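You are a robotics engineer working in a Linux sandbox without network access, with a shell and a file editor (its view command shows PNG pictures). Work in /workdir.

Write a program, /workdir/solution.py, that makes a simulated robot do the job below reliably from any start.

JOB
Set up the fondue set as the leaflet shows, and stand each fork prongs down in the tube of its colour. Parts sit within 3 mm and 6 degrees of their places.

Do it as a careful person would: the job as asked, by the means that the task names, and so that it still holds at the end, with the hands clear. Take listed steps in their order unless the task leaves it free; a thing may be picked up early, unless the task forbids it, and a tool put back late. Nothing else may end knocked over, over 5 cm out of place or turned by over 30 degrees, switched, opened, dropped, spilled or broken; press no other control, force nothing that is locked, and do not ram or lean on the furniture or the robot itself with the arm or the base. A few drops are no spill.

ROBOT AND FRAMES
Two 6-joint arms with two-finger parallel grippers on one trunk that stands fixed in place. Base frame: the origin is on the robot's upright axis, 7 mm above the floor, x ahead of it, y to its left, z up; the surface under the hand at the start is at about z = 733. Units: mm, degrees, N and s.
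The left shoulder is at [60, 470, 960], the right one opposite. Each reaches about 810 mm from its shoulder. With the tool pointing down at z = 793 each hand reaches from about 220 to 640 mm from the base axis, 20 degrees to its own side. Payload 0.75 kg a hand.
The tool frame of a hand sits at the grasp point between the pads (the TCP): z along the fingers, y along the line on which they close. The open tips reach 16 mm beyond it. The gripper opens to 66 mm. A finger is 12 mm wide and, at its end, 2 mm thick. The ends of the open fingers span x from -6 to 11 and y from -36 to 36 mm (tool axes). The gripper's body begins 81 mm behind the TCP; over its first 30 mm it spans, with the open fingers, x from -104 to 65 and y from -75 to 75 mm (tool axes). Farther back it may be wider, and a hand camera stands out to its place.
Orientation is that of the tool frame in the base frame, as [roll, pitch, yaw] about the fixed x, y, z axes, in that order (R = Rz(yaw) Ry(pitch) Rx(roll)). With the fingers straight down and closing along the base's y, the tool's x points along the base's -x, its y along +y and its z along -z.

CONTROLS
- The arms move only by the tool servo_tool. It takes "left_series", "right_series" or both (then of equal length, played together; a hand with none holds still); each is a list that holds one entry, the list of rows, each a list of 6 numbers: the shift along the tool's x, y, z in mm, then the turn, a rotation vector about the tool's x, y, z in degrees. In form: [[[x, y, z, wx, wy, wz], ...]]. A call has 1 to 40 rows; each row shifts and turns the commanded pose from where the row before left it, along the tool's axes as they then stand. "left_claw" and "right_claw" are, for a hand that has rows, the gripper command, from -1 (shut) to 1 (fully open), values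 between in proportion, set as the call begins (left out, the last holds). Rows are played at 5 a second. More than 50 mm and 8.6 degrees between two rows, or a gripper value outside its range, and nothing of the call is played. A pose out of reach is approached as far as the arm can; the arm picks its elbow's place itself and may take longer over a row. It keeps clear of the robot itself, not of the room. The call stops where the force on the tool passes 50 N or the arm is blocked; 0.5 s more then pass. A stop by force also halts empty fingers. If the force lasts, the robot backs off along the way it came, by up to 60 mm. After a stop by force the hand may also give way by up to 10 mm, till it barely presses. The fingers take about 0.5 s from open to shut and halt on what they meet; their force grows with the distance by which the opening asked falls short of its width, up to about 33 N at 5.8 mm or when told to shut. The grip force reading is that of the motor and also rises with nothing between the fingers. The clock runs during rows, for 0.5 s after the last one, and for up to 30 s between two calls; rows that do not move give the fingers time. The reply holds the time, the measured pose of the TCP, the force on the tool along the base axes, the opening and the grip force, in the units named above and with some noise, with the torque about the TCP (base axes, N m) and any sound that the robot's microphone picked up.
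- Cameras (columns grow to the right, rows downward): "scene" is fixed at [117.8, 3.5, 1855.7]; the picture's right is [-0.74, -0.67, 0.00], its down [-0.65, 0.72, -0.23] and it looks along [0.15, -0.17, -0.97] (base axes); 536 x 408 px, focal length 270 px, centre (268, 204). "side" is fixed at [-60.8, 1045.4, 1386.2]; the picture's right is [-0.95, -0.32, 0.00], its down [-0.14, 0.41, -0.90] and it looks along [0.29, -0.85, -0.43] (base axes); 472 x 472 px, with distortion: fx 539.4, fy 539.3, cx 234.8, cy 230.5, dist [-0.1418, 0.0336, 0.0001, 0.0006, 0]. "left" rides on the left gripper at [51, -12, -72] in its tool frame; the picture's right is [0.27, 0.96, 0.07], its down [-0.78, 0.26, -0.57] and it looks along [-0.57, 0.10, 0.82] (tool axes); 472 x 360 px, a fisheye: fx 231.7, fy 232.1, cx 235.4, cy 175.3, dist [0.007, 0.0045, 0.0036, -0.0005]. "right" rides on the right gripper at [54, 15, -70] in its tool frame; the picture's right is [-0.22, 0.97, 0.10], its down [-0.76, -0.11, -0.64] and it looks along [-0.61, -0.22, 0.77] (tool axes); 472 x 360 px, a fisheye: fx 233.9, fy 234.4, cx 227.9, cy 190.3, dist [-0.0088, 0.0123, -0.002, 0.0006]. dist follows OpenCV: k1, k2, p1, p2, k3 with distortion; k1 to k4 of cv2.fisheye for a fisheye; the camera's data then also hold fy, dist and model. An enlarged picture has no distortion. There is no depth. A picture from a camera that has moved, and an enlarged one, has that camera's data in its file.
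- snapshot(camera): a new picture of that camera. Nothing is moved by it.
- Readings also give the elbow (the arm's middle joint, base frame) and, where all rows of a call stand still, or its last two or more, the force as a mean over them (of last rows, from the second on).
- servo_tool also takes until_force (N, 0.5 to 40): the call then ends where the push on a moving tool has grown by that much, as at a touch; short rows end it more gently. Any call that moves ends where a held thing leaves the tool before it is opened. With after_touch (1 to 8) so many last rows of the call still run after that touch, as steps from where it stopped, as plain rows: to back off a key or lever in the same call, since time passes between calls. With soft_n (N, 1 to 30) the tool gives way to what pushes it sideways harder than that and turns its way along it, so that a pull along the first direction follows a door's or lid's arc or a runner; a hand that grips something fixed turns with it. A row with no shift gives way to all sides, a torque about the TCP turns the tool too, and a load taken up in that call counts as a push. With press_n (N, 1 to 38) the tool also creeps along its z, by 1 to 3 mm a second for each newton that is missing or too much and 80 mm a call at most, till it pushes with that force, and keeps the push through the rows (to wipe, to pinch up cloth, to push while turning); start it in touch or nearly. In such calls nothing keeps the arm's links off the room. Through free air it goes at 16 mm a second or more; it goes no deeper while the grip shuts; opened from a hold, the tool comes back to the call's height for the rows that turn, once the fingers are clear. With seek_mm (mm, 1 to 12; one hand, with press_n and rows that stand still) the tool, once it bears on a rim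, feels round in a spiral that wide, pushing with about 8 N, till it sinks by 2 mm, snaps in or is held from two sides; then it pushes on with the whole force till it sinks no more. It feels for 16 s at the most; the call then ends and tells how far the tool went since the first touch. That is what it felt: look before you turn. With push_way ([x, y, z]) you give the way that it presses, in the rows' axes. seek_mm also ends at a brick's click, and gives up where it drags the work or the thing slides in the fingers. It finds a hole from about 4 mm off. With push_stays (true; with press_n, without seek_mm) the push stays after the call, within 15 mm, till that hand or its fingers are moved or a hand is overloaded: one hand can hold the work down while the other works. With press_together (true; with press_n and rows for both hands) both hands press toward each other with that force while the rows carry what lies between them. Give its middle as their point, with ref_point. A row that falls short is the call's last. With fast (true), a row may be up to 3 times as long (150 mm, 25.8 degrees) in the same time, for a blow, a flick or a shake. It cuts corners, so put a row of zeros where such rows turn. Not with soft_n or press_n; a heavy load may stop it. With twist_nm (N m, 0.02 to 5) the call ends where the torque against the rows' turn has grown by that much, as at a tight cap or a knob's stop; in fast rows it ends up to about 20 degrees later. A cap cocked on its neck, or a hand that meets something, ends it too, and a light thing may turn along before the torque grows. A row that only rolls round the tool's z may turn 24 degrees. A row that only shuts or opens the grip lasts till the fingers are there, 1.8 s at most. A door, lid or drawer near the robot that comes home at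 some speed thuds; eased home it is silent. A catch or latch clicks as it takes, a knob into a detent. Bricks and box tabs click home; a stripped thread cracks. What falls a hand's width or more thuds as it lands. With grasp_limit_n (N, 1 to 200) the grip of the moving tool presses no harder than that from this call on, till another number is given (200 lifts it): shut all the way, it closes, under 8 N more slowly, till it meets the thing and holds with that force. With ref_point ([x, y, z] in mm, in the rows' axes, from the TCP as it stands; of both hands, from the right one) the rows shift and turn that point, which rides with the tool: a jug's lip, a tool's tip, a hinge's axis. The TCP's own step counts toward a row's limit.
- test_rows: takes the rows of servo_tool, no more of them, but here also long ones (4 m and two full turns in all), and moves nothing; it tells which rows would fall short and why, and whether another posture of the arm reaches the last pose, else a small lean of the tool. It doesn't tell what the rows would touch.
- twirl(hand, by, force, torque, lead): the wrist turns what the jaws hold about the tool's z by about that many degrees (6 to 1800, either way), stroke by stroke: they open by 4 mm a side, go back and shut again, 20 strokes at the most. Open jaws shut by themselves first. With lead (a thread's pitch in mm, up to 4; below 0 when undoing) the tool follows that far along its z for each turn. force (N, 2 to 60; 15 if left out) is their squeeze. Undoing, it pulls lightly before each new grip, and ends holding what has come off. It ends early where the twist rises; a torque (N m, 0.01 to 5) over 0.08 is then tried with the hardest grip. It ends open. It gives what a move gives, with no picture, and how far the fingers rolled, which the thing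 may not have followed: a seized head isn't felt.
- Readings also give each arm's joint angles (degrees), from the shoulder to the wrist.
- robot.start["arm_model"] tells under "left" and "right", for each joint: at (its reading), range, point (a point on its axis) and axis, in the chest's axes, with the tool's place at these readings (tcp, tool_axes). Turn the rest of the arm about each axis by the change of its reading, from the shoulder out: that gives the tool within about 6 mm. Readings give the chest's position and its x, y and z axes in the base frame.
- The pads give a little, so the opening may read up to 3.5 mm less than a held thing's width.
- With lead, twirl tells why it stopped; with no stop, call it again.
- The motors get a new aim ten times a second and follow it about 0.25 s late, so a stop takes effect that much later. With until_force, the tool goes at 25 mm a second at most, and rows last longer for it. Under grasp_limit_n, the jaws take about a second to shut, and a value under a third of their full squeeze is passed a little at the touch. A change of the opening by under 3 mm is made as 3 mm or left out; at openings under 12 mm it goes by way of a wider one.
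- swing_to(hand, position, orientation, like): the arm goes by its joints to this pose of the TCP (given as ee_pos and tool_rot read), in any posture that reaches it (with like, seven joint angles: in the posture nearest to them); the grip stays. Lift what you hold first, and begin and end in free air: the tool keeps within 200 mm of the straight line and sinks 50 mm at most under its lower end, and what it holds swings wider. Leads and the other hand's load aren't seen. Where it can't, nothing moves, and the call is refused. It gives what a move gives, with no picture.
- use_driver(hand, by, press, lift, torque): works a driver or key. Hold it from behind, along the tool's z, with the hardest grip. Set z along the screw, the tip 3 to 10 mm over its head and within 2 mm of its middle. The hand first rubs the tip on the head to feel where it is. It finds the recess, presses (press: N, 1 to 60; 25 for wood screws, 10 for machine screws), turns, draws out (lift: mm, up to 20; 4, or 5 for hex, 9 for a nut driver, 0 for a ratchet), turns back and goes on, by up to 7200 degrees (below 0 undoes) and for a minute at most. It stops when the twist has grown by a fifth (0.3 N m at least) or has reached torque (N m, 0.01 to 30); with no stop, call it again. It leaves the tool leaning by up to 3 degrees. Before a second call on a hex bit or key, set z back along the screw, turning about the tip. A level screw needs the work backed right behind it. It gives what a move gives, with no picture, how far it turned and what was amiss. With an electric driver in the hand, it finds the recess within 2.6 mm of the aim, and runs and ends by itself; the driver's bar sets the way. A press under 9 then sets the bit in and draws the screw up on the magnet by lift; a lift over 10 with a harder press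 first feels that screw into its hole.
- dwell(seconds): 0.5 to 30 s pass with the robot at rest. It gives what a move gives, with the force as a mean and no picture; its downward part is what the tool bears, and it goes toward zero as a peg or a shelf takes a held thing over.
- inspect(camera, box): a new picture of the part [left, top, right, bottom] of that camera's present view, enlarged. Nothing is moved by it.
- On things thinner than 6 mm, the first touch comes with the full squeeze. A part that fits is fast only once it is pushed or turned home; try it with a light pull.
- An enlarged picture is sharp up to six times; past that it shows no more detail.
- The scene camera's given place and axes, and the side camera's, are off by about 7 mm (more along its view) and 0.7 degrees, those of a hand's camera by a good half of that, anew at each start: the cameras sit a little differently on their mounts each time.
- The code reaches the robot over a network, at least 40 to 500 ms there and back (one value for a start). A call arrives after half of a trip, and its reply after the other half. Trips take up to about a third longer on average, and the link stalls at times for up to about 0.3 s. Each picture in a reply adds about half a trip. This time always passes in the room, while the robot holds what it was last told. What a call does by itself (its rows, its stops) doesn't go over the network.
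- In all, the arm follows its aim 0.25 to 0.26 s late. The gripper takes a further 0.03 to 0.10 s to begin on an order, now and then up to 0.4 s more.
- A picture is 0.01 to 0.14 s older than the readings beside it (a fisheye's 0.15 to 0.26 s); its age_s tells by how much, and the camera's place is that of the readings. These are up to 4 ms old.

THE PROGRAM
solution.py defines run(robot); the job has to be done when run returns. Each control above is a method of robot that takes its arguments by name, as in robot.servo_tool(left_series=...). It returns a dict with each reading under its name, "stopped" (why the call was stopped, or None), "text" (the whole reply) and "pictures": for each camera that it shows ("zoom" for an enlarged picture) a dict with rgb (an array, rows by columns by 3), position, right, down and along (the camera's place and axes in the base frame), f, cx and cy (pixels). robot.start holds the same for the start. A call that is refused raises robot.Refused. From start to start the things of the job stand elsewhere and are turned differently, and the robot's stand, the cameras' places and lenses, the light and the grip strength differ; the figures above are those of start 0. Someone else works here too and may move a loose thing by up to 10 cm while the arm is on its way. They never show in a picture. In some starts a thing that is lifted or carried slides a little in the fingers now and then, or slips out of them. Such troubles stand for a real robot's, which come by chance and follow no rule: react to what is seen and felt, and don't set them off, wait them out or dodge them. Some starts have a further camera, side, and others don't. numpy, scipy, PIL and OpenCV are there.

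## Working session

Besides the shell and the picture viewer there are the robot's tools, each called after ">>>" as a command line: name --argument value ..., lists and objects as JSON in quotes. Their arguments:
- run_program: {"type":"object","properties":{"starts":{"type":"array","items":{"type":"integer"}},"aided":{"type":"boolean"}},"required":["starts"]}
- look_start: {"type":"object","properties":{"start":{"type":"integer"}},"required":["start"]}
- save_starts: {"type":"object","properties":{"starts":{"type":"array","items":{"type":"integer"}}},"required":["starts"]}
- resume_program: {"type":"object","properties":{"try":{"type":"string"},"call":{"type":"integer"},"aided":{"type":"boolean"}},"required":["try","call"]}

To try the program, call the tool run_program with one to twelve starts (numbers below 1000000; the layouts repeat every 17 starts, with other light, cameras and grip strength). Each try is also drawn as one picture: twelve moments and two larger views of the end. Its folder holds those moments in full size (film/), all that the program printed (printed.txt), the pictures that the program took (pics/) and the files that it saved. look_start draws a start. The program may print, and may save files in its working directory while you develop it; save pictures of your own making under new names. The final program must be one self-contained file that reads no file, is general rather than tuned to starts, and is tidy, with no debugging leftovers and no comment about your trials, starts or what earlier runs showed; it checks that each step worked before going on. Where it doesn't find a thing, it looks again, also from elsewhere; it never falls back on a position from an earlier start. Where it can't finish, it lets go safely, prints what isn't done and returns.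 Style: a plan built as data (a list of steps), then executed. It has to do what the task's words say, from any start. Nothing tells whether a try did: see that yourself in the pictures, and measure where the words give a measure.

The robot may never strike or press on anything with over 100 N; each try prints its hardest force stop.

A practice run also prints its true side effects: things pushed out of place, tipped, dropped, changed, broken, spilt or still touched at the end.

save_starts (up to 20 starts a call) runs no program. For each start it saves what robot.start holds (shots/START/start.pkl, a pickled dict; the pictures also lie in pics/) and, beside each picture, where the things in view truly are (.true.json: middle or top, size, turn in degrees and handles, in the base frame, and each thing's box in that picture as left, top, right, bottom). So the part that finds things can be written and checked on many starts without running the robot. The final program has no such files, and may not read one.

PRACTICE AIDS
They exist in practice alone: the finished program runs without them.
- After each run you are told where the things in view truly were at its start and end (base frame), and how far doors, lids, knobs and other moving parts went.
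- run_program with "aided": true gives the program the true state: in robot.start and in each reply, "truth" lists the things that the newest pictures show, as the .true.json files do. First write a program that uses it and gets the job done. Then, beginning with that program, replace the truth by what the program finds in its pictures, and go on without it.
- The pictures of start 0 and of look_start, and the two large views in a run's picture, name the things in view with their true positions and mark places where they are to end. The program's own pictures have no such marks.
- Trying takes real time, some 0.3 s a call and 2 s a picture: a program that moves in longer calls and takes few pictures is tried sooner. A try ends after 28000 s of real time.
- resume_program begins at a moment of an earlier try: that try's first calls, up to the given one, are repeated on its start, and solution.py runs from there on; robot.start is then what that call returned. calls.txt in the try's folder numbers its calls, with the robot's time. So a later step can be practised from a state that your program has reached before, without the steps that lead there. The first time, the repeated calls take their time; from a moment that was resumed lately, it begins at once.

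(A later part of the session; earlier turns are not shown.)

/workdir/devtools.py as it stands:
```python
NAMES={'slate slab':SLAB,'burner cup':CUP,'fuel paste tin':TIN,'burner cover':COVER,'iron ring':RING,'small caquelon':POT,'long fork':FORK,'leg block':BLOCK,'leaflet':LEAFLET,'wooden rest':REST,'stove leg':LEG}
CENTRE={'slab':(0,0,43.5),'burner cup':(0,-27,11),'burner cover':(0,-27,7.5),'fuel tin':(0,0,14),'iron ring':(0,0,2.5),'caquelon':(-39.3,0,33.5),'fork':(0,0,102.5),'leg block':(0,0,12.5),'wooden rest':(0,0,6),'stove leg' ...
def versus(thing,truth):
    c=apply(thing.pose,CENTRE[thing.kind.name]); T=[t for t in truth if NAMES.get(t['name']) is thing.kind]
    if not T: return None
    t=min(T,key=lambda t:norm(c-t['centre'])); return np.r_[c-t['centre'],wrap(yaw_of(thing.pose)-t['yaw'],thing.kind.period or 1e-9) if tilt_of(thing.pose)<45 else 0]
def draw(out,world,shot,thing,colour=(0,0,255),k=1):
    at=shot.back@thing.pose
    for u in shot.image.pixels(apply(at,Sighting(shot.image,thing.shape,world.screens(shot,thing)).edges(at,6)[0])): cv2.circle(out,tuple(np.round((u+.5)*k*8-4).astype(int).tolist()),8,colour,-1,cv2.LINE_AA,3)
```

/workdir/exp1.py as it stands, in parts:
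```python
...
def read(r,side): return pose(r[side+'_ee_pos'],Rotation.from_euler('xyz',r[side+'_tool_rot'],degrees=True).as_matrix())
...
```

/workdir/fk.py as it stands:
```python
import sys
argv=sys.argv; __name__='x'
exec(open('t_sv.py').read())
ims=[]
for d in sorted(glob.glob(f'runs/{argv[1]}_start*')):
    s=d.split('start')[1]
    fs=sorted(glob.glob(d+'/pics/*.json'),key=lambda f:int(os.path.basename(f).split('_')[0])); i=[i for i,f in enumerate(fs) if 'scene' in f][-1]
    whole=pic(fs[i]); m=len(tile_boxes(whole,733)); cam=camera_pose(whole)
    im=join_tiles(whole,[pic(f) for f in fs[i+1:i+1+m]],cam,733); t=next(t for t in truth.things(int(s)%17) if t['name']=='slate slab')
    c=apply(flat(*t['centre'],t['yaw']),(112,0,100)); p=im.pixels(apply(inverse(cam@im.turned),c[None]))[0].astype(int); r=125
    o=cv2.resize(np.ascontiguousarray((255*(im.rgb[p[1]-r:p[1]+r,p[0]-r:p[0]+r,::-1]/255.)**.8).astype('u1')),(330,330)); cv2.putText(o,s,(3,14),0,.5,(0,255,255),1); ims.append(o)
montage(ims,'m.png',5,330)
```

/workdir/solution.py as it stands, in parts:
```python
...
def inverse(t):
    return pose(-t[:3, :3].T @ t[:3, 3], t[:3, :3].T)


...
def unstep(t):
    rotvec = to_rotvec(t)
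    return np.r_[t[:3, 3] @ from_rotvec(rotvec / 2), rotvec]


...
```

```bash
cd /workdir && ls && cat build.sh && ls src && diff -r src src_bak20 | head -120
```

```text
__pycache__
a.txt
b.txt
build.sh
calib1.py
calib2.py
calib3.py
calib4.py
calib5.py
calib6.py
calib7.py
cap0.txt
cap1.txt
chk.py
cov.sh
cy.sh
cy2.sh
dev.py
dev_tail.py
devtools.py
exp1.py
exp2.py
exp_head.py
fin.sh
fing.py
fing2.py
fk.py
fric.py
grip0.py
leaf.py
lg.sh
lgl.sh
lint.py
lr.sh
m.png
m0.txt
m1.png
m1.txt
montage.py
of.sh
offers.py
ortho0.py
picks.py
pics
rawpic.py
runs
shapes_dev.py
shots
show.sh
solution.py
solution_v062.py
solution_v065.py
solution_v070.py
solution_v073.py
src
src_bak11
src_bak12
src_bak13
src_bak14
src_bak15
src_bak16
src_bak17
src_bak18
src_bak19
src_bak20
src_bak4
src_bak5
src_bak7
src_bak8
src_bak9
start0
sub.py
sv.py
sv0.txt
sv0_new.txt
sv1.txt
sv1_new.txt
t2.py
t_115.py
t_126.py
t_133.py
t_147.py
t_153.py
t_172.py
t_172b.py
t_a.py
t_as.py
t_bl.py
t_bz.py
t_cap.py
t_ce.py
t_cn.py
t_col.py
t_cv.py
t_df.py
t_div.py
t_dp.py
t_dr.py
t_dr2.py
t_dr3.py
t_dr4.py
t_edges.py
t_el.py
t_fd.py
t_fe.py
t_fk.py
t_fr.py
t_g.py
t_head.py
t_ho.py
t_hov.py
t_j.py
t_j2.py
t_lay.py
t_lg.py
t_lg2.py
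t_lift.py
t_lo.py
t_m2.py
t_m3.py
t_m4.py
t_m5.py
t_map.py
t_mem.py
t_mount.py
t_mv.py
t_nw.py
t_pair.py
t_plan.py
t_pot.py
t_q.py
t_q2.py
t_rd.py
t_ring.py
t_rp.py
t_rq.py
t_rr.py
t_rs.py
t_sag.py
t_sag2.py
t_sat.py
t_sc.py
t_see.py
t_sl.py
t_ss.py
t_st.py
t_stop.py
t_sv.py
t_sv2.py
t_sw.py
t_top.py
t_tq.py
t_tw.py
t_v.py
t_vis.py
t_w.py
t_why.py
tab.py
truth.py
v
x_8.py
x_carry.py
x_carry2.py
x_cock.py
x_ctl.py
x_drag.py
x_drop.py
x_flat.py
x_force.py
x_fork.py
x_inj.py
x_keep.py
x_leg.py
x_legs.py
x_modes.py
x_mount.py
x_pot.py
x_probe.py
x_rdrop.py
x_ring.py
x_ring2.py
x_str.py
x_sync.py
x_tip.py
x_views.py
#!/bin/bash
# build.sh            -> final program;  build.sh dev [extra.py] -> instrumented
cd /workdir
cat src/*.py > solution.py
if [ "$1" = dev ]; then cat devtools.py dev_tail.py $2 >> solution.py; fi
python3 -m py_compile solution.py && wc -l solution.py
a_geo.py
b_shape.py
c_parts.py
d_view.py
e_belief.py
f_top.py
g_arm.py
h_world.py
i_plan.py
j_work.py
k_main.py
diff -r src/a_geo.py src_bak20/a_geo.py
15d14
< from scipy.linalg import block_diag
diff -r src/b_shape.py src_bak20/b_shape.py
152,153c152
<     """Solids that move together. The clarity tells how plainly their edges show,
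<     and the swell by what share they may look thicker or thinner than they are."""
---
>     """Solids that move together; the clarity tells how plainly their edges show."""
155,156c154,155
<     def __init__(self, *solids, clarity=1.0, swell=0.0):
<         self.solids, self.clarity, self.swell = solids, clarity, swell
---
>     def __init__(self, *solids, clarity=1.0):
>         self.solids, self.clarity = solids, clarity
diff -r src/c_parts.py src_bak20/c_parts.py
145,146c145
<     Round(HERE, 0, 80, 6), Round(HERE, 80, 87, 3.4, edges="flank"),
<     Round(HERE, 87, 89, 3.4, 1.3, edges="top flank"), swell=0.04),
---
>     Round(HERE, 0, 80, 6), Round(HERE, 80, 87, 3.4, edges="flank"), Round(HERE, 87, 89, 3.4, 1.3, edges="top flank")),
diff -r src/d_view.py src_bak20/d_view.py
233,235c233,234
<         """Draws the shape onto the edges near it, with a tolerance in pixels that shrinks by rounds.
<         The unknowns are the six of its pose, and how thick it looks."""
<         finest, prior, move = max(0.9, 0.25 * self.scale(at)), block_diag(covariance, 1), np.zeros(7)
---
>         """Draws the shape onto the edges near it, with a tolerance in pixels that shrinks by rounds."""
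>         finest = max(0.9, 0.25 * self.scale(at))
242d240
<             slopes = np.c_[slopes, self.shape.swell * (slopes[:, :2] * points[:, :2]).sum(1)]
244c242
<             back, move[:6] = np.append(unstep(inverse(at) @ expected), 0), 0
---
>             back, move = unstep(inverse(at) @ expected), np.zeros(6)
253,254c251,253
<                 move = back + prior @ np.linalg.solve(np.eye(7) + information @ prior, pull - information @ back)
<             at = at @ step(move[:6])
---
>                 move = back + covariance @ np.linalg.solve(np.eye(6) + information @ covariance,
>                                                            pull - information @ back)
>             at = at @ step(move)
256,257c255
<         of_pose = information - np.outer(information[6], information[6]) / (information[6, 6] + 1)
<         return Fit(at, score, 4.0 * cover.sum() / self.scale(at), of_pose[:6, :6], (pull - information @ move)[:6])
---
>         return Fit(at, score, 4.0 * cover.sum() / self.scale(at), information, pull - information @ move)
```

```bash
cd /workdir && sed -n 215,265p src/d_view.py && wc -l src/*.py
```

```text
        found = []
        for draw in draws:
            at = expected @ step(root @ draw)
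            pixels, normals, _ = self.slopes(at, points, tangents)
            response = match_edges(image.maps, pixels, normals, -reach, tuple(reach + 1)) - penalty
            for peak, value in peaks(response, 4, 3):
                found.append((value - 0.002 * draw @ draw, at, image.pixels(apply(at, middle)) + shifts[peak]))
        starts, traces = [], []
        for _, at, aim in sorted(found, key=lambda entry: -entry[0])[:4 * keep]:
            for _ in range(3):
                at = at @ step(gain @ (aim - image.pixels(apply(at, middle))))
            pixels, normals, _ = self.slopes(at, points, tangents)
            if all(np.percentile(np.abs(((pixels - other) * normals).sum(1)), 80) > 2.5 for other in traces):
                starts.append(at)
                traces.append(pixels)
        return starts[:keep]

    def settle(self, at, expected, covariance, slack):
        """Draws the shape onto the edges near it, with a tolerance in pixels that shrinks by rounds.
        The unknowns are the six of its pose, and how thick it looks."""
        finest, prior, move = max(0.9, 0.25 * self.scale(at)), block_diag(covariance, 1), np.zeros(7)
        rounds = [s for s in slack * 0.65 ** np.arange(6) if s > 1.1 * finest] + [finest] * 2
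        for sigma in rounds:
            points, tangents, numbers, cover = self.edges(at)
            if cover.sum() < 8:
                return Fit(at)
            pixels, normals, slopes = self.slopes(at, points, tangents)
            slopes = np.c_[slopes, self.shape.swell * (slopes[:, :2] * points[:, :2]).sum(1)]
            offsets, strength = self.image.edges_across(pixels, normals, 2.5 * sigma + 1, 0.8)
            back, move[:6] = np.append(unstep(inverse(at) @ expected), 0), 0
            for _ in range(4):
                near = strength * np.exp(-0.5 * ((offsets - (slopes @ move)[:, None]) / sigma) ** 2)
                shares = near / (near.sum(1, keepdims=True) + 0.15) * cover[:, None]
                # The points of one edge share its errors, so a long edge counts for less than their sum.
                crowd = np.bincount(numbers, shares.sum(1))[numbers]
                weights = shares / ((0.6 * sigma) ** 2 + crowd * (0.25 * finest) ** 2)[:, None]
                information = slopes.T @ (slopes * weights.sum(1)[:, None])
                pull = slopes.T @ (weights * offsets).sum(1)
                move = back + prior @ np.linalg.solve(np.eye(7) + information @ prior, pull - information @ back)
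            at = at @ step(move[:6])
        score = float(near.max(1) @ cover / cover.sum()) / self.shape.clarity
        of_pose = information - np.outer(information[6], information[6]) / (information[6, 6] + 1)
        return Fit(at, score, 4.0 * cover.sum() / self.scale(at), of_pose[:6, :6], (pull - information @ move)[:6])
   124 src/a_geo.py
   185 src/b_shape.py
   188 src/c_parts.py
   257 src/d_view.py
   109 src/e_belief.py
    97 src/f_top.py
   389 src/g_arm.py
   314 src/h_world.py
   374 src/i_plan.py
   549 src/j_work.py
    73 src/k_main.py
  2659 total
```

```bash
cd /workdir && python3 - <<'E'
p='src/d_view.py'
s=open(p).read()
old="            back, move[:6] = np.append(unstep(inverse(at) @ expected), 0), 0\n"
new="            back = np.append(unstep(inverse(at) @ expected), 0)\n            move[:6] = 0\n"
assert s.count(old)==1
open(p,'w').write(s.replace(old,new))
E
./build.sh && python3 lint.py; awk 'length>120' solution.py | head; cp solution.py solution_v076.py; cp -r src src_bak21; grep -n "truth\|open(\|pickle\|imwrite" solution.py | head
```

```text
2660 solution.py
unused def run 2647
unused arg outline eye
undefined {'trouble'}
```

>>> run_program --starts '[190,191,192,193,194,195,196,197,198,199]'

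```text
start 190: the program ran to its end; ended at 1432 s after 952 calls; force stops 0; side effects: none; picture: runs/076_start190/film.png
truly, at the start (base frame, mm): slate slab middle [547.0, -91.0, 776.0], turned 177.0 degrees; burner cup middle [296.0, -63.0, 743.0], turned 179.0 degrees; fuel paste tin middle [285.0, -183.0, 746.0], turned -112.0 degrees; burner cover middle [326.0, 72.0, 740.0], turned 14.0 degrees; stove leg middle [269.0, -297.0, 782.0], turned 29.0 degrees; stove leg middle [276.0, -338.0, 782.0], turned 55.0 degrees; stove leg middle [283.0, -379.0, 782.0], turned -73.0 degrees; iron ring middle [542.0, 241.0, 747.0], turned -71.0 degrees; small caquelon middle [504.0, -301.0, 766.0], turned -160.0 degrees; long fork middle [246.0, 277.0, 738.0], turned -93.0 degrees; long fork middle [316.0, 297.0, 738.0], turned 88.0 degrees; long fork middle [403.0, 296.0, 738.0], turned 83.0 degrees; long fork middle [349.0, 297.0, 738.0], turned -95.0 degrees; wooden rest middle [538.0, 238.0, 738.0], turned -92.0 degrees; leg block middle [276.0, -338.0, 745.0], turned -81.0 degrees
truly, at the end (base frame, mm): slate slab middle [547.0, -91.0, 776.0], turned 177.0 degrees; burner cup middle [600.0, -67.0, 760.0], turned 163.0 degrees; fuel paste tin middle [592.0, -92.0, 767.0], turned 35.0 degrees; burner cover middle [587.0, -66.0, 779.0], turned -167.0 degrees; stove leg middle [651.0, -64.0, 794.0], turned 137.0 degrees; stove leg middle [537.0, -57.0, 794.0], turned -109.0 degrees; stove leg middle [588.0, -160.0, 794.0], turned 172.0 degrees; iron ring middle [593.0, -93.0, 832.0], turned 177.0 degrees; small caquelon middle [632.0, -96.0, 868.0], turned 176.0 degrees; long fork middle [435.0, -148.0, 852.0], turned -62.0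 degrees; long fork middle [433.0, -19.0, 852.0], turned 178.0 degrees; long fork middle [429.0, -107.0, 852.0], turned 165.0 degrees; long fork middle [436.0, -67.0, 852.0], turned -180.0 degrees
The fondue set is set up.

start 191: the program ran to its end; ended at 1695 s after 1016 calls; force stops 0; side effects: none; picture: runs/076_start191/film.png
truly, at the start (base frame, mm): slate slab middle [515.0, -206.0, 775.0], turned -113.0 degrees; burner cup middle [334.0, -193.0, 742.0], turned 149.0 degrees; fuel paste tin middle [317.0, -328.0, 745.0], turned 64.0 degrees; burner cover middle [349.0, -19.0, 739.0], turned -15.0 degrees; stove leg middle [300.0, -448.0, 781.0], turned -49.0 degrees; stove leg middle [292.0, -489.0, 781.0], turned -78.0 degrees; stove leg middle [285.0, -531.0, 781.0], turned -134.0 degrees; iron ring middle [561.0, 109.0, 746.0], turned 67.0 degrees; small caquelon middle [488.0, -586.0, 765.0], turned 29.0 degrees; long fork middle [483.0, 188.0, 737.0], turned -111.0 degrees; long fork middle [441.0, 163.0, 737.0], turned -110.0 degrees; long fork middle [382.0, 157.0, 737.0], turned -104.0 degrees; long fork middle [331.0, 144.0, 737.0], turned -100.0 degrees; wooden rest middle [562.0, 105.0, 737.0], turned -124.0 degrees; leg block middle [292.0, -489.0, 744.0], turned -100.0 degrees
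truly, at the end (base frame, mm): slate slab middle [516.0, -205.0, 775.0], turned -113.0 degrees; burner cup middle [513.0, -147.0, 759.0], turned -127.0 degrees; fuel paste tin middle [534.0, -164.0, 766.0], turned 146.0 degrees; burner cover middle [507.0, -160.0, 778.0], turned -99.0 degrees; stove leg middle [481.0, -204.0, 793.0], turned 164.0 degrees; stove leg middle [525.0, -98.0, 793.0], turned 151.0 degrees; stove leg middle [594.0, -189.0, 793.0], turned 168.0 degrees; iron ring middle [534.0, -164.0, 831.0], turned 7.0 degrees; small caquelon middle [548.0, -128.0, 867.0], turned -113.0 degrees; long fork middle [530.0, -333.0, 851.0], turned -98.0 degrees; long fork middle [411.0, -280.0, 851.0], turned 143.0 degrees; long fork middle [495.0, -322.0, 851.0], turned 131.0 degrees; long fork middle [455.0, -296.0, 851.0], turned 143.0 degrees; leg block middle [291.0, -489.0, 744.0], turned -101.0 degrees
Trouble: the fuel tin isn't where it was.
The fondue set is set up.

start 192: the program ran to its end; ended at 1602 s after 1138 calls; force stops 0; side effects: none; picture: runs/076_start192/film.png
truly, at the start (base frame, mm): slate slab middle [527.0, -100.0, 776.0], turned -85.0 degrees; burner cup middle [293.0, -116.0, 744.0], turned 173.0 degrees; fuel paste tin middle [357.0, -267.0, 747.0], turned -21.0 degrees; burner cover middle [324.0, 44.0, 740.0], turned 166.0 degrees; stove leg middle [356.0, -345.0, 782.0], turned -82.0 degrees; stove leg middle [327.0, -375.0, 782.0], turned -135.0 degrees; stove leg middle [298.0, -406.0, 782.0], turned -68.0 degrees; iron ring middle [562.0, 226.0, 747.0], turned -21.0 degrees; small caquelon middle [534.0, -416.0, 766.0], turned 102.0 degrees; long fork middle [428.0, 275.0, 739.0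], turned -84.0 degrees; long fork middle [323.0, 244.0, 739.0], turned -100.0 degrees; long fork middle [369.0, 289.0, 739.0], turned -96.0 degrees; long fork middle [263.0, 251.0, 739.0], turned -107.0 degrees; wooden rest middle [559.0, 224.0, 739.0], turned -62.0 degrees; leg block middle [327.0, -375.0, 745.0], turned -133.0 degrees
truly, at the end (base frame, mm): slate slab middle [527.0, -100.0, 776.0], turned -85.0 degrees; burner cup middle [497.0, -50.0, 761.0], turned -101.0 degrees; fuel paste tin middle [523.0, -55.0, 768.0], turned 30.0 degrees; burner cover middle [498.0, -64.0, 779.0], turned -70.0 degrees; stove leg middle [495.0, -115.0, 794.0], turned -5.0 degrees; stove leg middle [485.0, -1.0, 794.0], turned -176.0 degrees; stove leg middle [588.0, -50.0, 794.0], turned -152.0 degrees; iron ring middle [523.0, -55.0, 832.0], turned -85.0 degrees; small caquelon middle [519.0, -16.0, 868.0], turned -86.0 degrees; long fork middle [606.0, -206.0, 852.0], turned -97.0 degrees; long fork middle [475.0, -217.0, 852.0], turned -83.0 degrees; long fork middle [557.0, -204.0, 852.0], turned -83.0 degrees; long fork middle [518.0, -213.0, 852.0], turned -83.0 degrees
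The fondue set is set up.

start 193: the program ran to its end; ended at 1872 s after 1040 calls; force stops 0; side effects: none; picture: runs/076_start193/film.png
truly, at the start (base frame, mm): slate slab middle [547.0, -30.0, 781.0], turned -83.0 degrees; burner cup middle [344.0, -82.0, 749.0], turned 34.0 degrees; fuel paste tin middle [441.0, -241.0, 752.0], turned -77.0 degrees; burner cover middle [313.0, 98.0, 745.0], turned 12.0 degrees; stove leg middle [455.0, -372.0, 787.0], turned -111.0 degrees; stove leg middle [464.0, -413.0, 787.0], turned 32.0 degrees; stove leg middle [473.0, -454.0, 787.0], turned -16.0 degrees; iron ring middle [604.0, 241.0, 752.0], turned 108.0 degrees; small caquelon middle [628.0, -323.0, 771.0], turned -5.0 degrees; long fork middle [381.0, 231.0, 744.0], turned -90.0 degrees; long fork middle [338.0, 303.0, 744.0], turned 94.0 degrees; long fork middle [305.0, 322.0, 744.0], turned 93.0 degrees; long fork middle [438.0, 260.0, 744.0], turned -90.0 degrees; wooden rest middle [602.0, 244.0, 744.0], turned -94.0 degrees; leg block middle [464.0, -413.0, 750.0], turned -78.0 degrees
truly, at the end (base frame, mm): slate slab middle [476.0, -16.0, 781.0], turned -83.0 degrees; burner cup middle [445.0, 33.0, 766.0], turned -100.0 degrees; fuel paste tin middle [472.0, 29.0, 773.0], turned -42.0 degrees; burner cover middle [446.0, 20.0, 784.0], turned -68.0 degrees; stove leg middle [536.0, 36.0, 799.0], turned -26.0 degrees; stove leg middle [431.0, 82.0, 799.0], turned 115.0 degrees; stove leg middle [445.0, -32.0, 799.0], turned 114.0 degrees; iron ring middle [471.0, 29.0, 837.0], turned 37.0 degrees; small caquelon middle [466.0, 68.0, 873.0], turned -83.0 degrees; long fork middle [560.0, -119.0, 857.0], turned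 -81.0 degrees; long fork middle [425.0, -140.0, 857.0], turned 141.0 degrees; long fork middle [515.0, -120.0, 857.0], turned -71.0 degrees; long fork middle [473.0, -134.0, 857.0], turned 144.0 degrees
Trouble: the right camera doesn't show the slab.
Trouble: the right arm was stopped (stopped in row 12 (right hand): the held thing left the tool; the commanded pose is now the measured one).
The fondue set is set up.

start 194: the program ran to its end; ended at 2028 s after 1202 calls; force stops 0; side effects: none; picture: runs/076_start194/film.png
truly, at the start (base frame, mm): slate slab middle [634.0, -161.0, 782.0], turned -107.0 degrees; burner cup middle [452.0, -151.0, 750.0], turned -100.0 degrees; fuel paste tin middle [441.0, -282.0, 753.0], turned -127.0 degrees; burner cover middle [443.0, -8.0, 746.0], turned 160.0 degrees; stove leg middle [404.0, -379.0, 788.0], turned -172.0 degrees; stove leg middle [421.0, -418.0, 788.0], turned -131.0 degrees; stove leg middle [438.0, -456.0, 788.0], turned -89.0 degrees; iron ring middle [656.0, 147.0, 753.0], turned 92.0 degrees; small caquelon middle [594.0, -505.0, 772.0], turned 93.0 degrees; long fork middle [456.0, 189.0, 745.0], turned -103.0 degrees; long fork middle [500.0, 160.0, 745.0], turned -94.0 degrees; long fork middle [534.0, 99.0, 745.0], turned -92.0 degrees; long fork middle [412.0, 184.0, 745.0], turned -91.0 degrees; leg block middle [421.0, -418.0, 751.0], turned -67.0 degrees; wooden rest middle [654.0, 151.0, 745.0], turned -106.0 degrees
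truly, at the end (base frame, mm): slate slab middle [596.0, -222.0, 782.0], turned -108.0 degrees; burner cup middle [588.0, -164.0, 767.0], turned -125.0 degrees; fuel paste tin middle [610.0, -179.0, 774.0], turned -87.0 degrees; burner cover middle [584.0, -178.0, 785.0], turned -92.0 degrees; stove leg middle [673.0, -199.0, 800.0], turned -87.0 degrees; stove leg middle [595.0, -114.0, 800.0], turned -36.0 degrees; stove leg middle [561.0, -223.0, 800.0], turned 11.0 degrees; iron ring middle [610.0, -179.0, 838.0], turned 133.0 degrees; small caquelon middle [623.0, -141.0, 874.0], turned -108.0 degrees; long fork middle [630.0, -349.0, 858.0], turned -105.0 degrees; long fork middle [504.0, -309.0, 858.0], turned -92.0 degrees; long fork middle [590.0, -335.0, 858.0], turned -93.0 degrees; long fork middle [545.0, -320.0, 858.0], turned 118.0 degrees
Trouble: the right camera doesn't show the slab.
Trouble: the right arm was stopped (stopped in row 23 (right hand): the held thing left the tool; the commanded pose is now the measured one).
The fondue set is set up.

start 195: the program ran to its end; ended at 1671 s after 1087 calls; force stops 0; side effects: none; picture: runs/076_start195/film.png
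truly, at the start (base frame, mm): slate slab middle [553.0, -72.0, 778.0], turned -84.0 degrees; burner cup middle [324.0, -60.0, 746.0], turned -71.0 degrees; fuel paste tin middle [343.0, -275.0, 749.0], turned 35.0 degrees; burner cover middle [381.0, 43.0, 742.0], turned 24.0 degrees; stove leg middle [350.0, -390.0, 784.0], turned -95.0 degrees; stove leg middle [340.0, -431.0, 784.0], turned 130.0 degrees; stove leg middle [329.0, -471.0, 784.0], turned -102.0 degrees; iron ring middle [564.0, 224.0, 749.0], turned 83.0 degrees; small caquelon middle [600.0, -397.0, 768.0], turned -7.0 degrees; long fork middle [276.0, 312.0, 741.0], turned 97.0 degrees; long fork middle [322.0, 255.0, 741.0], turned 93.0 degrees; long fork middle [380.0, 244.0, 741.0], turned 86.0 degrees; long fork middle [433.0, 269.0, 741.0], turned 76.0 degrees; wooden rest middle [566.0, 219.0, 741.0], turned -112.0 degrees; leg block middle [340.0, -431.0, 747.0], turned -105.0 degrees
truly, at the end (base frame, mm): slate slab middle [553.0, -72.0, 778.0], turned -83.0 degrees; burner cup middle [520.0, -23.0, 763.0], turned -99.0 degrees; fuel paste tin middle [548.0, -27.0, 770.0], turned -108.0 degrees; burner cover middle [523.0, -37.0, 781.0], turned -69.0 degrees; stove leg middle [521.0, -89.0, 796.0], turned 15.0 degrees; stove leg middle [509.0, 26.0, 796.0], turned 1.0 degrees; stove leg middle [613.0, -20.0, 796.0], turned 159.0 degrees; iron ring middle [548.0, -28.0, 834.0], turned 36.0 degrees; small caquelon middle [543.0, 12.0, 870.0], turned -83.0 degrees; long fork middle [636.0, -178.0, 854.0], turned -113.0 degrees; long fork middle [501.0, -191.0, 854.0], turned -82.0 degrees; long fork middle [593.0, -182.0, 854.0], turned -97.0 degrees; long fork middle [548.0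, -186.0, 854.0], turned -82.0 degrees; leg block middle [339.0, -430.0, 747.0], turned -105.0 degrees
The fondue set is set up.

start 196: the program ran to its end; ended at 1666 s after 1088 calls; force stops 0; side effects: none; picture: runs/076_start196/film.png
truly, at the start (base frame, mm): slate slab middle [534.0, -162.0, 774.0], turned -38.0 degrees; burner cup middle [326.0, -186.0, 742.0], turned 163.0 degrees; fuel paste tin middle [277.0, -350.0, 745.0], turned -77.0 degrees; burner cover middle [322.0, -28.0, 738.0], turned -7.0 degrees; stove leg middle [299.0, -434.0, 780.0], turned 160.0 degrees; stove leg middle [289.0, -475.0, 780.0], turned -79.0 degrees; stove leg middle [280.0, -516.0, 780.0], turned 171.0 degrees; iron ring middle [575.0, 72.0, 745.0], turned 78.0 degrees; small caquelon middle [549.0, -533.0, 764.0], turned 73.0 degrees; long fork middle [338.0, 198.0, 737.0], turned -82.0 degrees; long fork middle [424.0, 104.0, 737.0], turned 88.0 degrees; long fork middle [376.0, 202.0, 737.0], turned 100.0 degrees; long fork middle [273.0, 189.0, 737.0], turned -90.0 degrees; wooden rest middle [572.0, 72.0, 737.0], turned -95.0 degrees; leg block middle [289.0, -475.0, 743.0], turned -103.0 degrees
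truly, at the end (base frame, mm): slate slab middle [534.0, -162.0, 774.0], turned -38.0 degrees; burner cup middle [477.0, -150.0, 759.0], turned -52.0 degrees; fuel paste tin middle [499.0, -133.0, 766.0], turned 157.0 degrees; burner cover middle [488.0, -159.0, 777.0], turned -23.0 degrees; stove leg middle [433.0, -124.0, 792.0], turned -91.0 degrees; stove leg middle [523.0, -195.0, 792.0], turned 89.0 degrees; stove leg middle [539.0, -82.0, 792.0], turned 55.0 degrees; iron ring middle [499.0, -134.0, 830.0], turned -158.0 degrees; small caquelon middle [468.0, -110.0, 866.0], turned -38.0 degrees; long fork middle [667.0, -181.0, 850.0], turned -112.0 degrees; long fork middle [585.0, -283.0, 850.0], turned -97.0 degrees; long fork middle [640.0, -215.0, 850.0], turned -112.0 degrees; long fork middle [613.0, -248.0, 850.0], turned -96.0 degrees; leg block middle [287.0, -475.0, 743.0], turned -104.0 degrees
The fondue set is set up.

start 197: the program ran to its end; ended at 2100 s after 1145 calls; force stops 0; side effects: none; picture: runs/076_start197/film.png
truly, at the start (base frame, mm): slate slab middle [589.0, -117.0, 780.0], turned -91.0 degrees; burner cup middle [346.0, -156.0, 747.0], turned 173.0 degrees; fuel paste tin middle [451.0, -310.0, 750.0], turned -51.0 degrees; burner cover middle [358.0, -29.0, 744.0], turned 57.0 degrees; stove leg middle [467.0, -402.0, 786.0], turned -102.0 degrees; stove leg middle [468.0, -444.0, 786.0], turned 35.0 degrees; stove leg middle [469.0, -486.0, 786.0], turned 162.0 degrees; iron ring middle [623.0, 125.0, 751.0], turned 100.0 degrees; small caquelon middle [716.0, -427.0, 770.0], turned 2.0 degrees; long fork middle [424.0, 169.0, 742.0], turned -101.0 degrees; long fork middle [396.0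, 185.0, 742.0], turned -95.0 degrees; long fork middle [282.0, 171.0, 742.0], turned -87.0 degrees; long fork middle [333.0, 225.0, 742.0], turned -73.0 degrees; leg block middle [468.0, -444.0, 749.0], turned -89.0 degrees
truly, at the end (base frame, mm): slate slab middle [589.0, -117.0, 780.0], turned -91.0 degrees; burner cup middle [564.0, -64.0, 764.0], turned -106.0 degrees; fuel paste tin middle [590.0, -72.0, 771.0], turned -7.0 degrees; burner cover middle [563.0, -78.0, 783.0], turned -76.0 degrees; stove leg middle [656.0, -73.0, 798.0], turned -15.0 degrees; stove leg middle [558.0, -14.0, 798.0], turned 120.0 degrees; stove leg middle [556.0, -128.0, 798.0], turned 130.0 degrees; iron ring middle [591.0, -73.0, 836.0], turned 29.0 degrees; small caquelon middle [591.0, -32.0, 872.0], turned -91.0 degrees; long fork middle [658.0, -229.0, 856.0], turned 164.0 degrees; long fork middle [526.0, -229.0, 856.0], turned -75.0 degrees; long fork middle [613.0, -231.0, 856.0], turned -104.0 degrees; long fork middle [569.0, -229.0, 856.0], turned -90.0 degrees
Trouble: the burner cover isn't where it was.
The fondue set is set up.

start 198: the program ran to its end; ended at 1799 s after 1111 calls; force stops 0; side effects: none; picture: runs/076_start198/film.png
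truly, at the start (base frame, mm): slate slab middle [603.0, -80.0, 782.0], turned -89.0 degrees; burner cup middle [427.0, -173.0, 749.0], turned 102.0 degrees; fuel paste tin middle [283.0, -184.0, 752.0], turned -94.0 degrees; burner cover middle [373.0, -43.0, 746.0], turned -12.0 degrees; stove leg middle [371.0, -355.0, 788.0], turned -54.0 degrees; stove leg middle [389.0, -393.0, 788.0], turned 44.0 degrees; stove leg middle [408.0, -430.0, 788.0], turned 103.0 degrees; iron ring middle [548.0, 250.0, 753.0], turned -65.0 degrees; small caquelon middle [583.0, -382.0, 772.0], turned 50.0 degrees; long fork middle [366.0, 249.0, 744.0], turned -98.0 degrees; long fork middle [268.0, 284.0, 744.0], turned 96.0 degrees; long fork middle [309.0, 263.0, 744.0], turned -81.0 degrees; long fork middle [422.0, 274.0, 744.0], turned 93.0 degrees; wooden rest middle [551.0, 252.0, 744.0], turned -85.0 degrees; leg block middle [389.0, -393.0, 751.0], turned -64.0 degrees
truly, at the end (base frame, mm): slate slab middle [603.0, -80.0, 782.0], turned -89.0 degrees; burner cup middle [576.0, -29.0, 766.0], turned -106.0 degrees; fuel paste tin middle [602.0, -36.0, 773.0], turned 7.0 degrees; burner cover middle [576.0, -44.0, 785.0], turned -75.0 degrees; stove leg middle [668.0, -34.0, 800.0], turned 44.0 degrees; stove leg middle [569.0, 21.0, 800.0], turned 124.0 degrees; stove leg middle [570.0, -93.0, 800.0], turned -153.0 degrees; iron ring middle [602.0, -35.0, 838.0], turned -89.0 degrees; small caquelon middle [602.0, 4.0, 874.0], turned -90.0 degrees; long fork middle [669.0, -197.0, 857.0], turned 163.0 degrees; long fork middle [539.0, -188.0, 858.0], turned -75.0 degrees; long fork middle [631.0, -193.0, 857.0], turned -104.0 degrees; long fork middle [582.0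, -187.0, 858.0], turned -91.0 degrees
Trouble: the right arm was stopped (stopped in row 6 (right hand): the held thing left the tool; the commanded pose is now the measured one).
Trouble: the fingers don't get down to the red fork.
The fondue set is set up.

start 199: the program ran to its end; ended at 2064 s after 1078 calls; force stops 0; side effects: none; picture: runs/076_start199/film.png
truly, at the start (base frame, mm): slate slab middle [593.0, -117.0, 782.0], turned -89.0 degrees; burner cup middle [368.0, -137.0, 749.0], turned 144.0 degrees; fuel paste tin middle [352.0, -282.0, 752.0], turned 106.0 degrees; burner cover middle [357.0, 0.0, 746.0], turned -82.0 degrees; stove leg middle [389.0, -476.0, 788.0], turned -102.0 degrees; stove leg middle [363.0, -509.0, 788.0], turned -85.0 degrees; stove leg middle [336.0, -542.0, 788.0], turned -9.0 degrees; iron ring middle [547.0, 158.0, 753.0], turned 125.0 degrees; small caquelon middle [565.0, -406.0, 772.0], turned -179.0 degrees; long fork middle [360.0, 208.0, 744.0], turned -94.0 degrees; long fork middle [407.0, 202.0, 744.0], turned -89.0 degrees; long fork middle [325.0, 198.0, 744.0], turned -89.0 degrees; long fork middle [445.0, 208.0, 744.0], turned -93.0 degrees; leg block middle [363.0, -509.0, 751.0], turned -128.0 degrees; wooden rest middle [547.0, 160.0, 744.0], turned -78.0 degrees
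truly, at the end (base frame, mm): slate slab middle [592.0, -117.0, 782.0], turned -88.0 degrees; burner cup middle [564.0, -66.0, 766.0], turned -101.0 degrees; fuel paste tin middle [591.0, -71.0, 773.0], turned 153.0 degrees; burner cover middle [566.0, -80.0, 785.0], turned -74.0 degrees; stove leg middle [559.0, -130.0, 800.0], turned -1.0 degrees; stove leg middle [556.0, -16.0, 800.0], turned -121.0 degrees; stove leg middle [656.0, -70.0, 800.0], turned -43.0 degrees; iron ring middle [591.0, -73.0, 838.0], turned 152.0 degrees; small caquelon middle [590.0, -35.0, 874.0], turned -89.0 degrees; long fork middle [665.0, -230.0, 858.0], turned -117.0 degrees; long fork middle [534.0, -231.0, 858.0], turned -87.0 degrees; long fork middle [621.0, -229.0, 858.0], turned -101.0 degrees; long fork middle [579.0, -230.0, 857.0], turned -87.0 degrees; leg block middle [363.0, -510.0, 751.0], turned -127.0 degrees
Trouble: the fuel tin isn't where it was.
The fondue set is set up.
```

```bash
cd /workdir && python3 chk.py <<'E'
190 547 -91 177 600 -67 163 592 -92 587 -66 -167 593 -93 177 632 -96 176
191 516 -205 -113 513 -147 -127 534 -164 507 -160 -99 534 -164 7 548 -128 -113
192 527 -100 -85 497 -50 -101 523 -55 498 -64 -70 523 -55 -85 519 -16 -86
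193 476 -16 -83 445 33 -100 472 29 446 20 -68 471 29 37 466 68 -83
194 596 -222 -108 588 -164 -125 610 -179 584 -178 -92 610 -179 133 623 -141 -108
195 553 -72 -83 520 -23 -99 548 -27 523 -37 -69 548 -28 36 543 12 -83
196 534 -162 -38 477 -150 -52 499 -133 488 -159 -23 499 -134 -158 468 -110 -38
197 589 -117 -91 564 -64 -106 590 -72 563 -78 -76 591 -73 29 591 -32 -91
198 603 -80 -89 576 -29 -106 602 -36 576 -44 -75 602 -35 -89 602 4 -90
199 592 -117 -88 564 -66 -101 591 -71 566 -80 -74 591 -73 152 590 -35 -89
E
cat chk.py | head -40; python3 fk.py 076; for s in 193 194 198; do echo == $s; cat runs/076_start$s/printed.txt; done
```

```text
190 cup 0.8/+1 tin 1.4 cover 1.2/+1 ring 1.1/+0 pot 1.0/-1
191 cup 0.6/+1 tin 0.6 cover 0.2/-1 ring 0.6/+0 pot 1.1/+0
192 cup 0.6/-1 tin 0.2 cover 0.5/+0 ring 0.2/+0 pot 0.7/-1
193 cup 1.3/-2 tin 1.5 cover 1.5/+0 ring 0.6/+0 pot 0.4/+0
194 cup 0.8/-2 tin 0.2 cover 1.0/+1 ring 0.2/+1 pot 1.3/+0
195 cup 1.0/-1 tin 0.6 cover 0.6/-1 ring 0.8/-1 pot 0.4/+0
196 cup 0.5/+1 tin 1.4 cover 0.1/+0 ring 0.5/+0 pot 0.4/+0
197 cup 0.6/+0 tin 0.2 cover 0.9/+0 ring 1.6/+0 pot 0.9/+0
198 cup 0.5/-2 tin 1.0 cover 1.6/-1 ring 0.2/+0 pot 0.6/-1
199 cup 0.2/+2 tin 1.2 cover 1.3/-1 ring 1.1/+0 pot 2.4/-1
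import sys,numpy as np
# per line: start, slab x y yaw, cup x y yaw, tin x y, cover x y yaw, ring x y yaw, pot x y yaw
w=lambda a,p=360:(a+p/2)%p-p/2
for l in sys.stdin:
    v=[float(x) for x in l.split()]; s,(x,y,a)=v[0],v[1:4]; c,n=np.cos(np.radians(a)),np.sin(np.radians(a))
    def e(px,py,t): dx,dy=px-x,py-y; return np.hypot(c*dx+n*dy-t[0],-n*dx+c*dy-t[1])
    print('%d cup %.1f/%+.0f tin %.1f cover %.1f/%+.0f ring %.1f/%+.0f pot %.1f/%+.0f'%(s,e(*v[4:6],(-52,-26)),w(v[6]-a+15),e(*v[7:9],(-45,0)),e(*v[9:11],(-38,-26)),w(v[11]-a-15),e(*v[12:14],(-45,0)),w(v[14]-a,120),e(*v[15:17],(-84.3,0)),w(v[17]-a)))
== 193
Trouble: the right camera doesn't show the slab.
Trouble: the right arm was stopped (stopped in row 12 (right hand): the held thing left the tool; the commanded pose is now the measured one).
The fondue set is set up.
== 194
Trouble: the right camera doesn't show the slab.
Trouble: the right arm was stopped (stopped in row 23 (right hand): the held thing left the tool; the commanded pose is now the measured one).
The fondue set is set up.
== 198
Trouble: the right arm was stopped (stopped in row 6 (right hand): the held thing left the tool; the commanded pose is now the measured one).
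Trouble: the fingers don't get down to the red fork.
The fondue set is set up.
```

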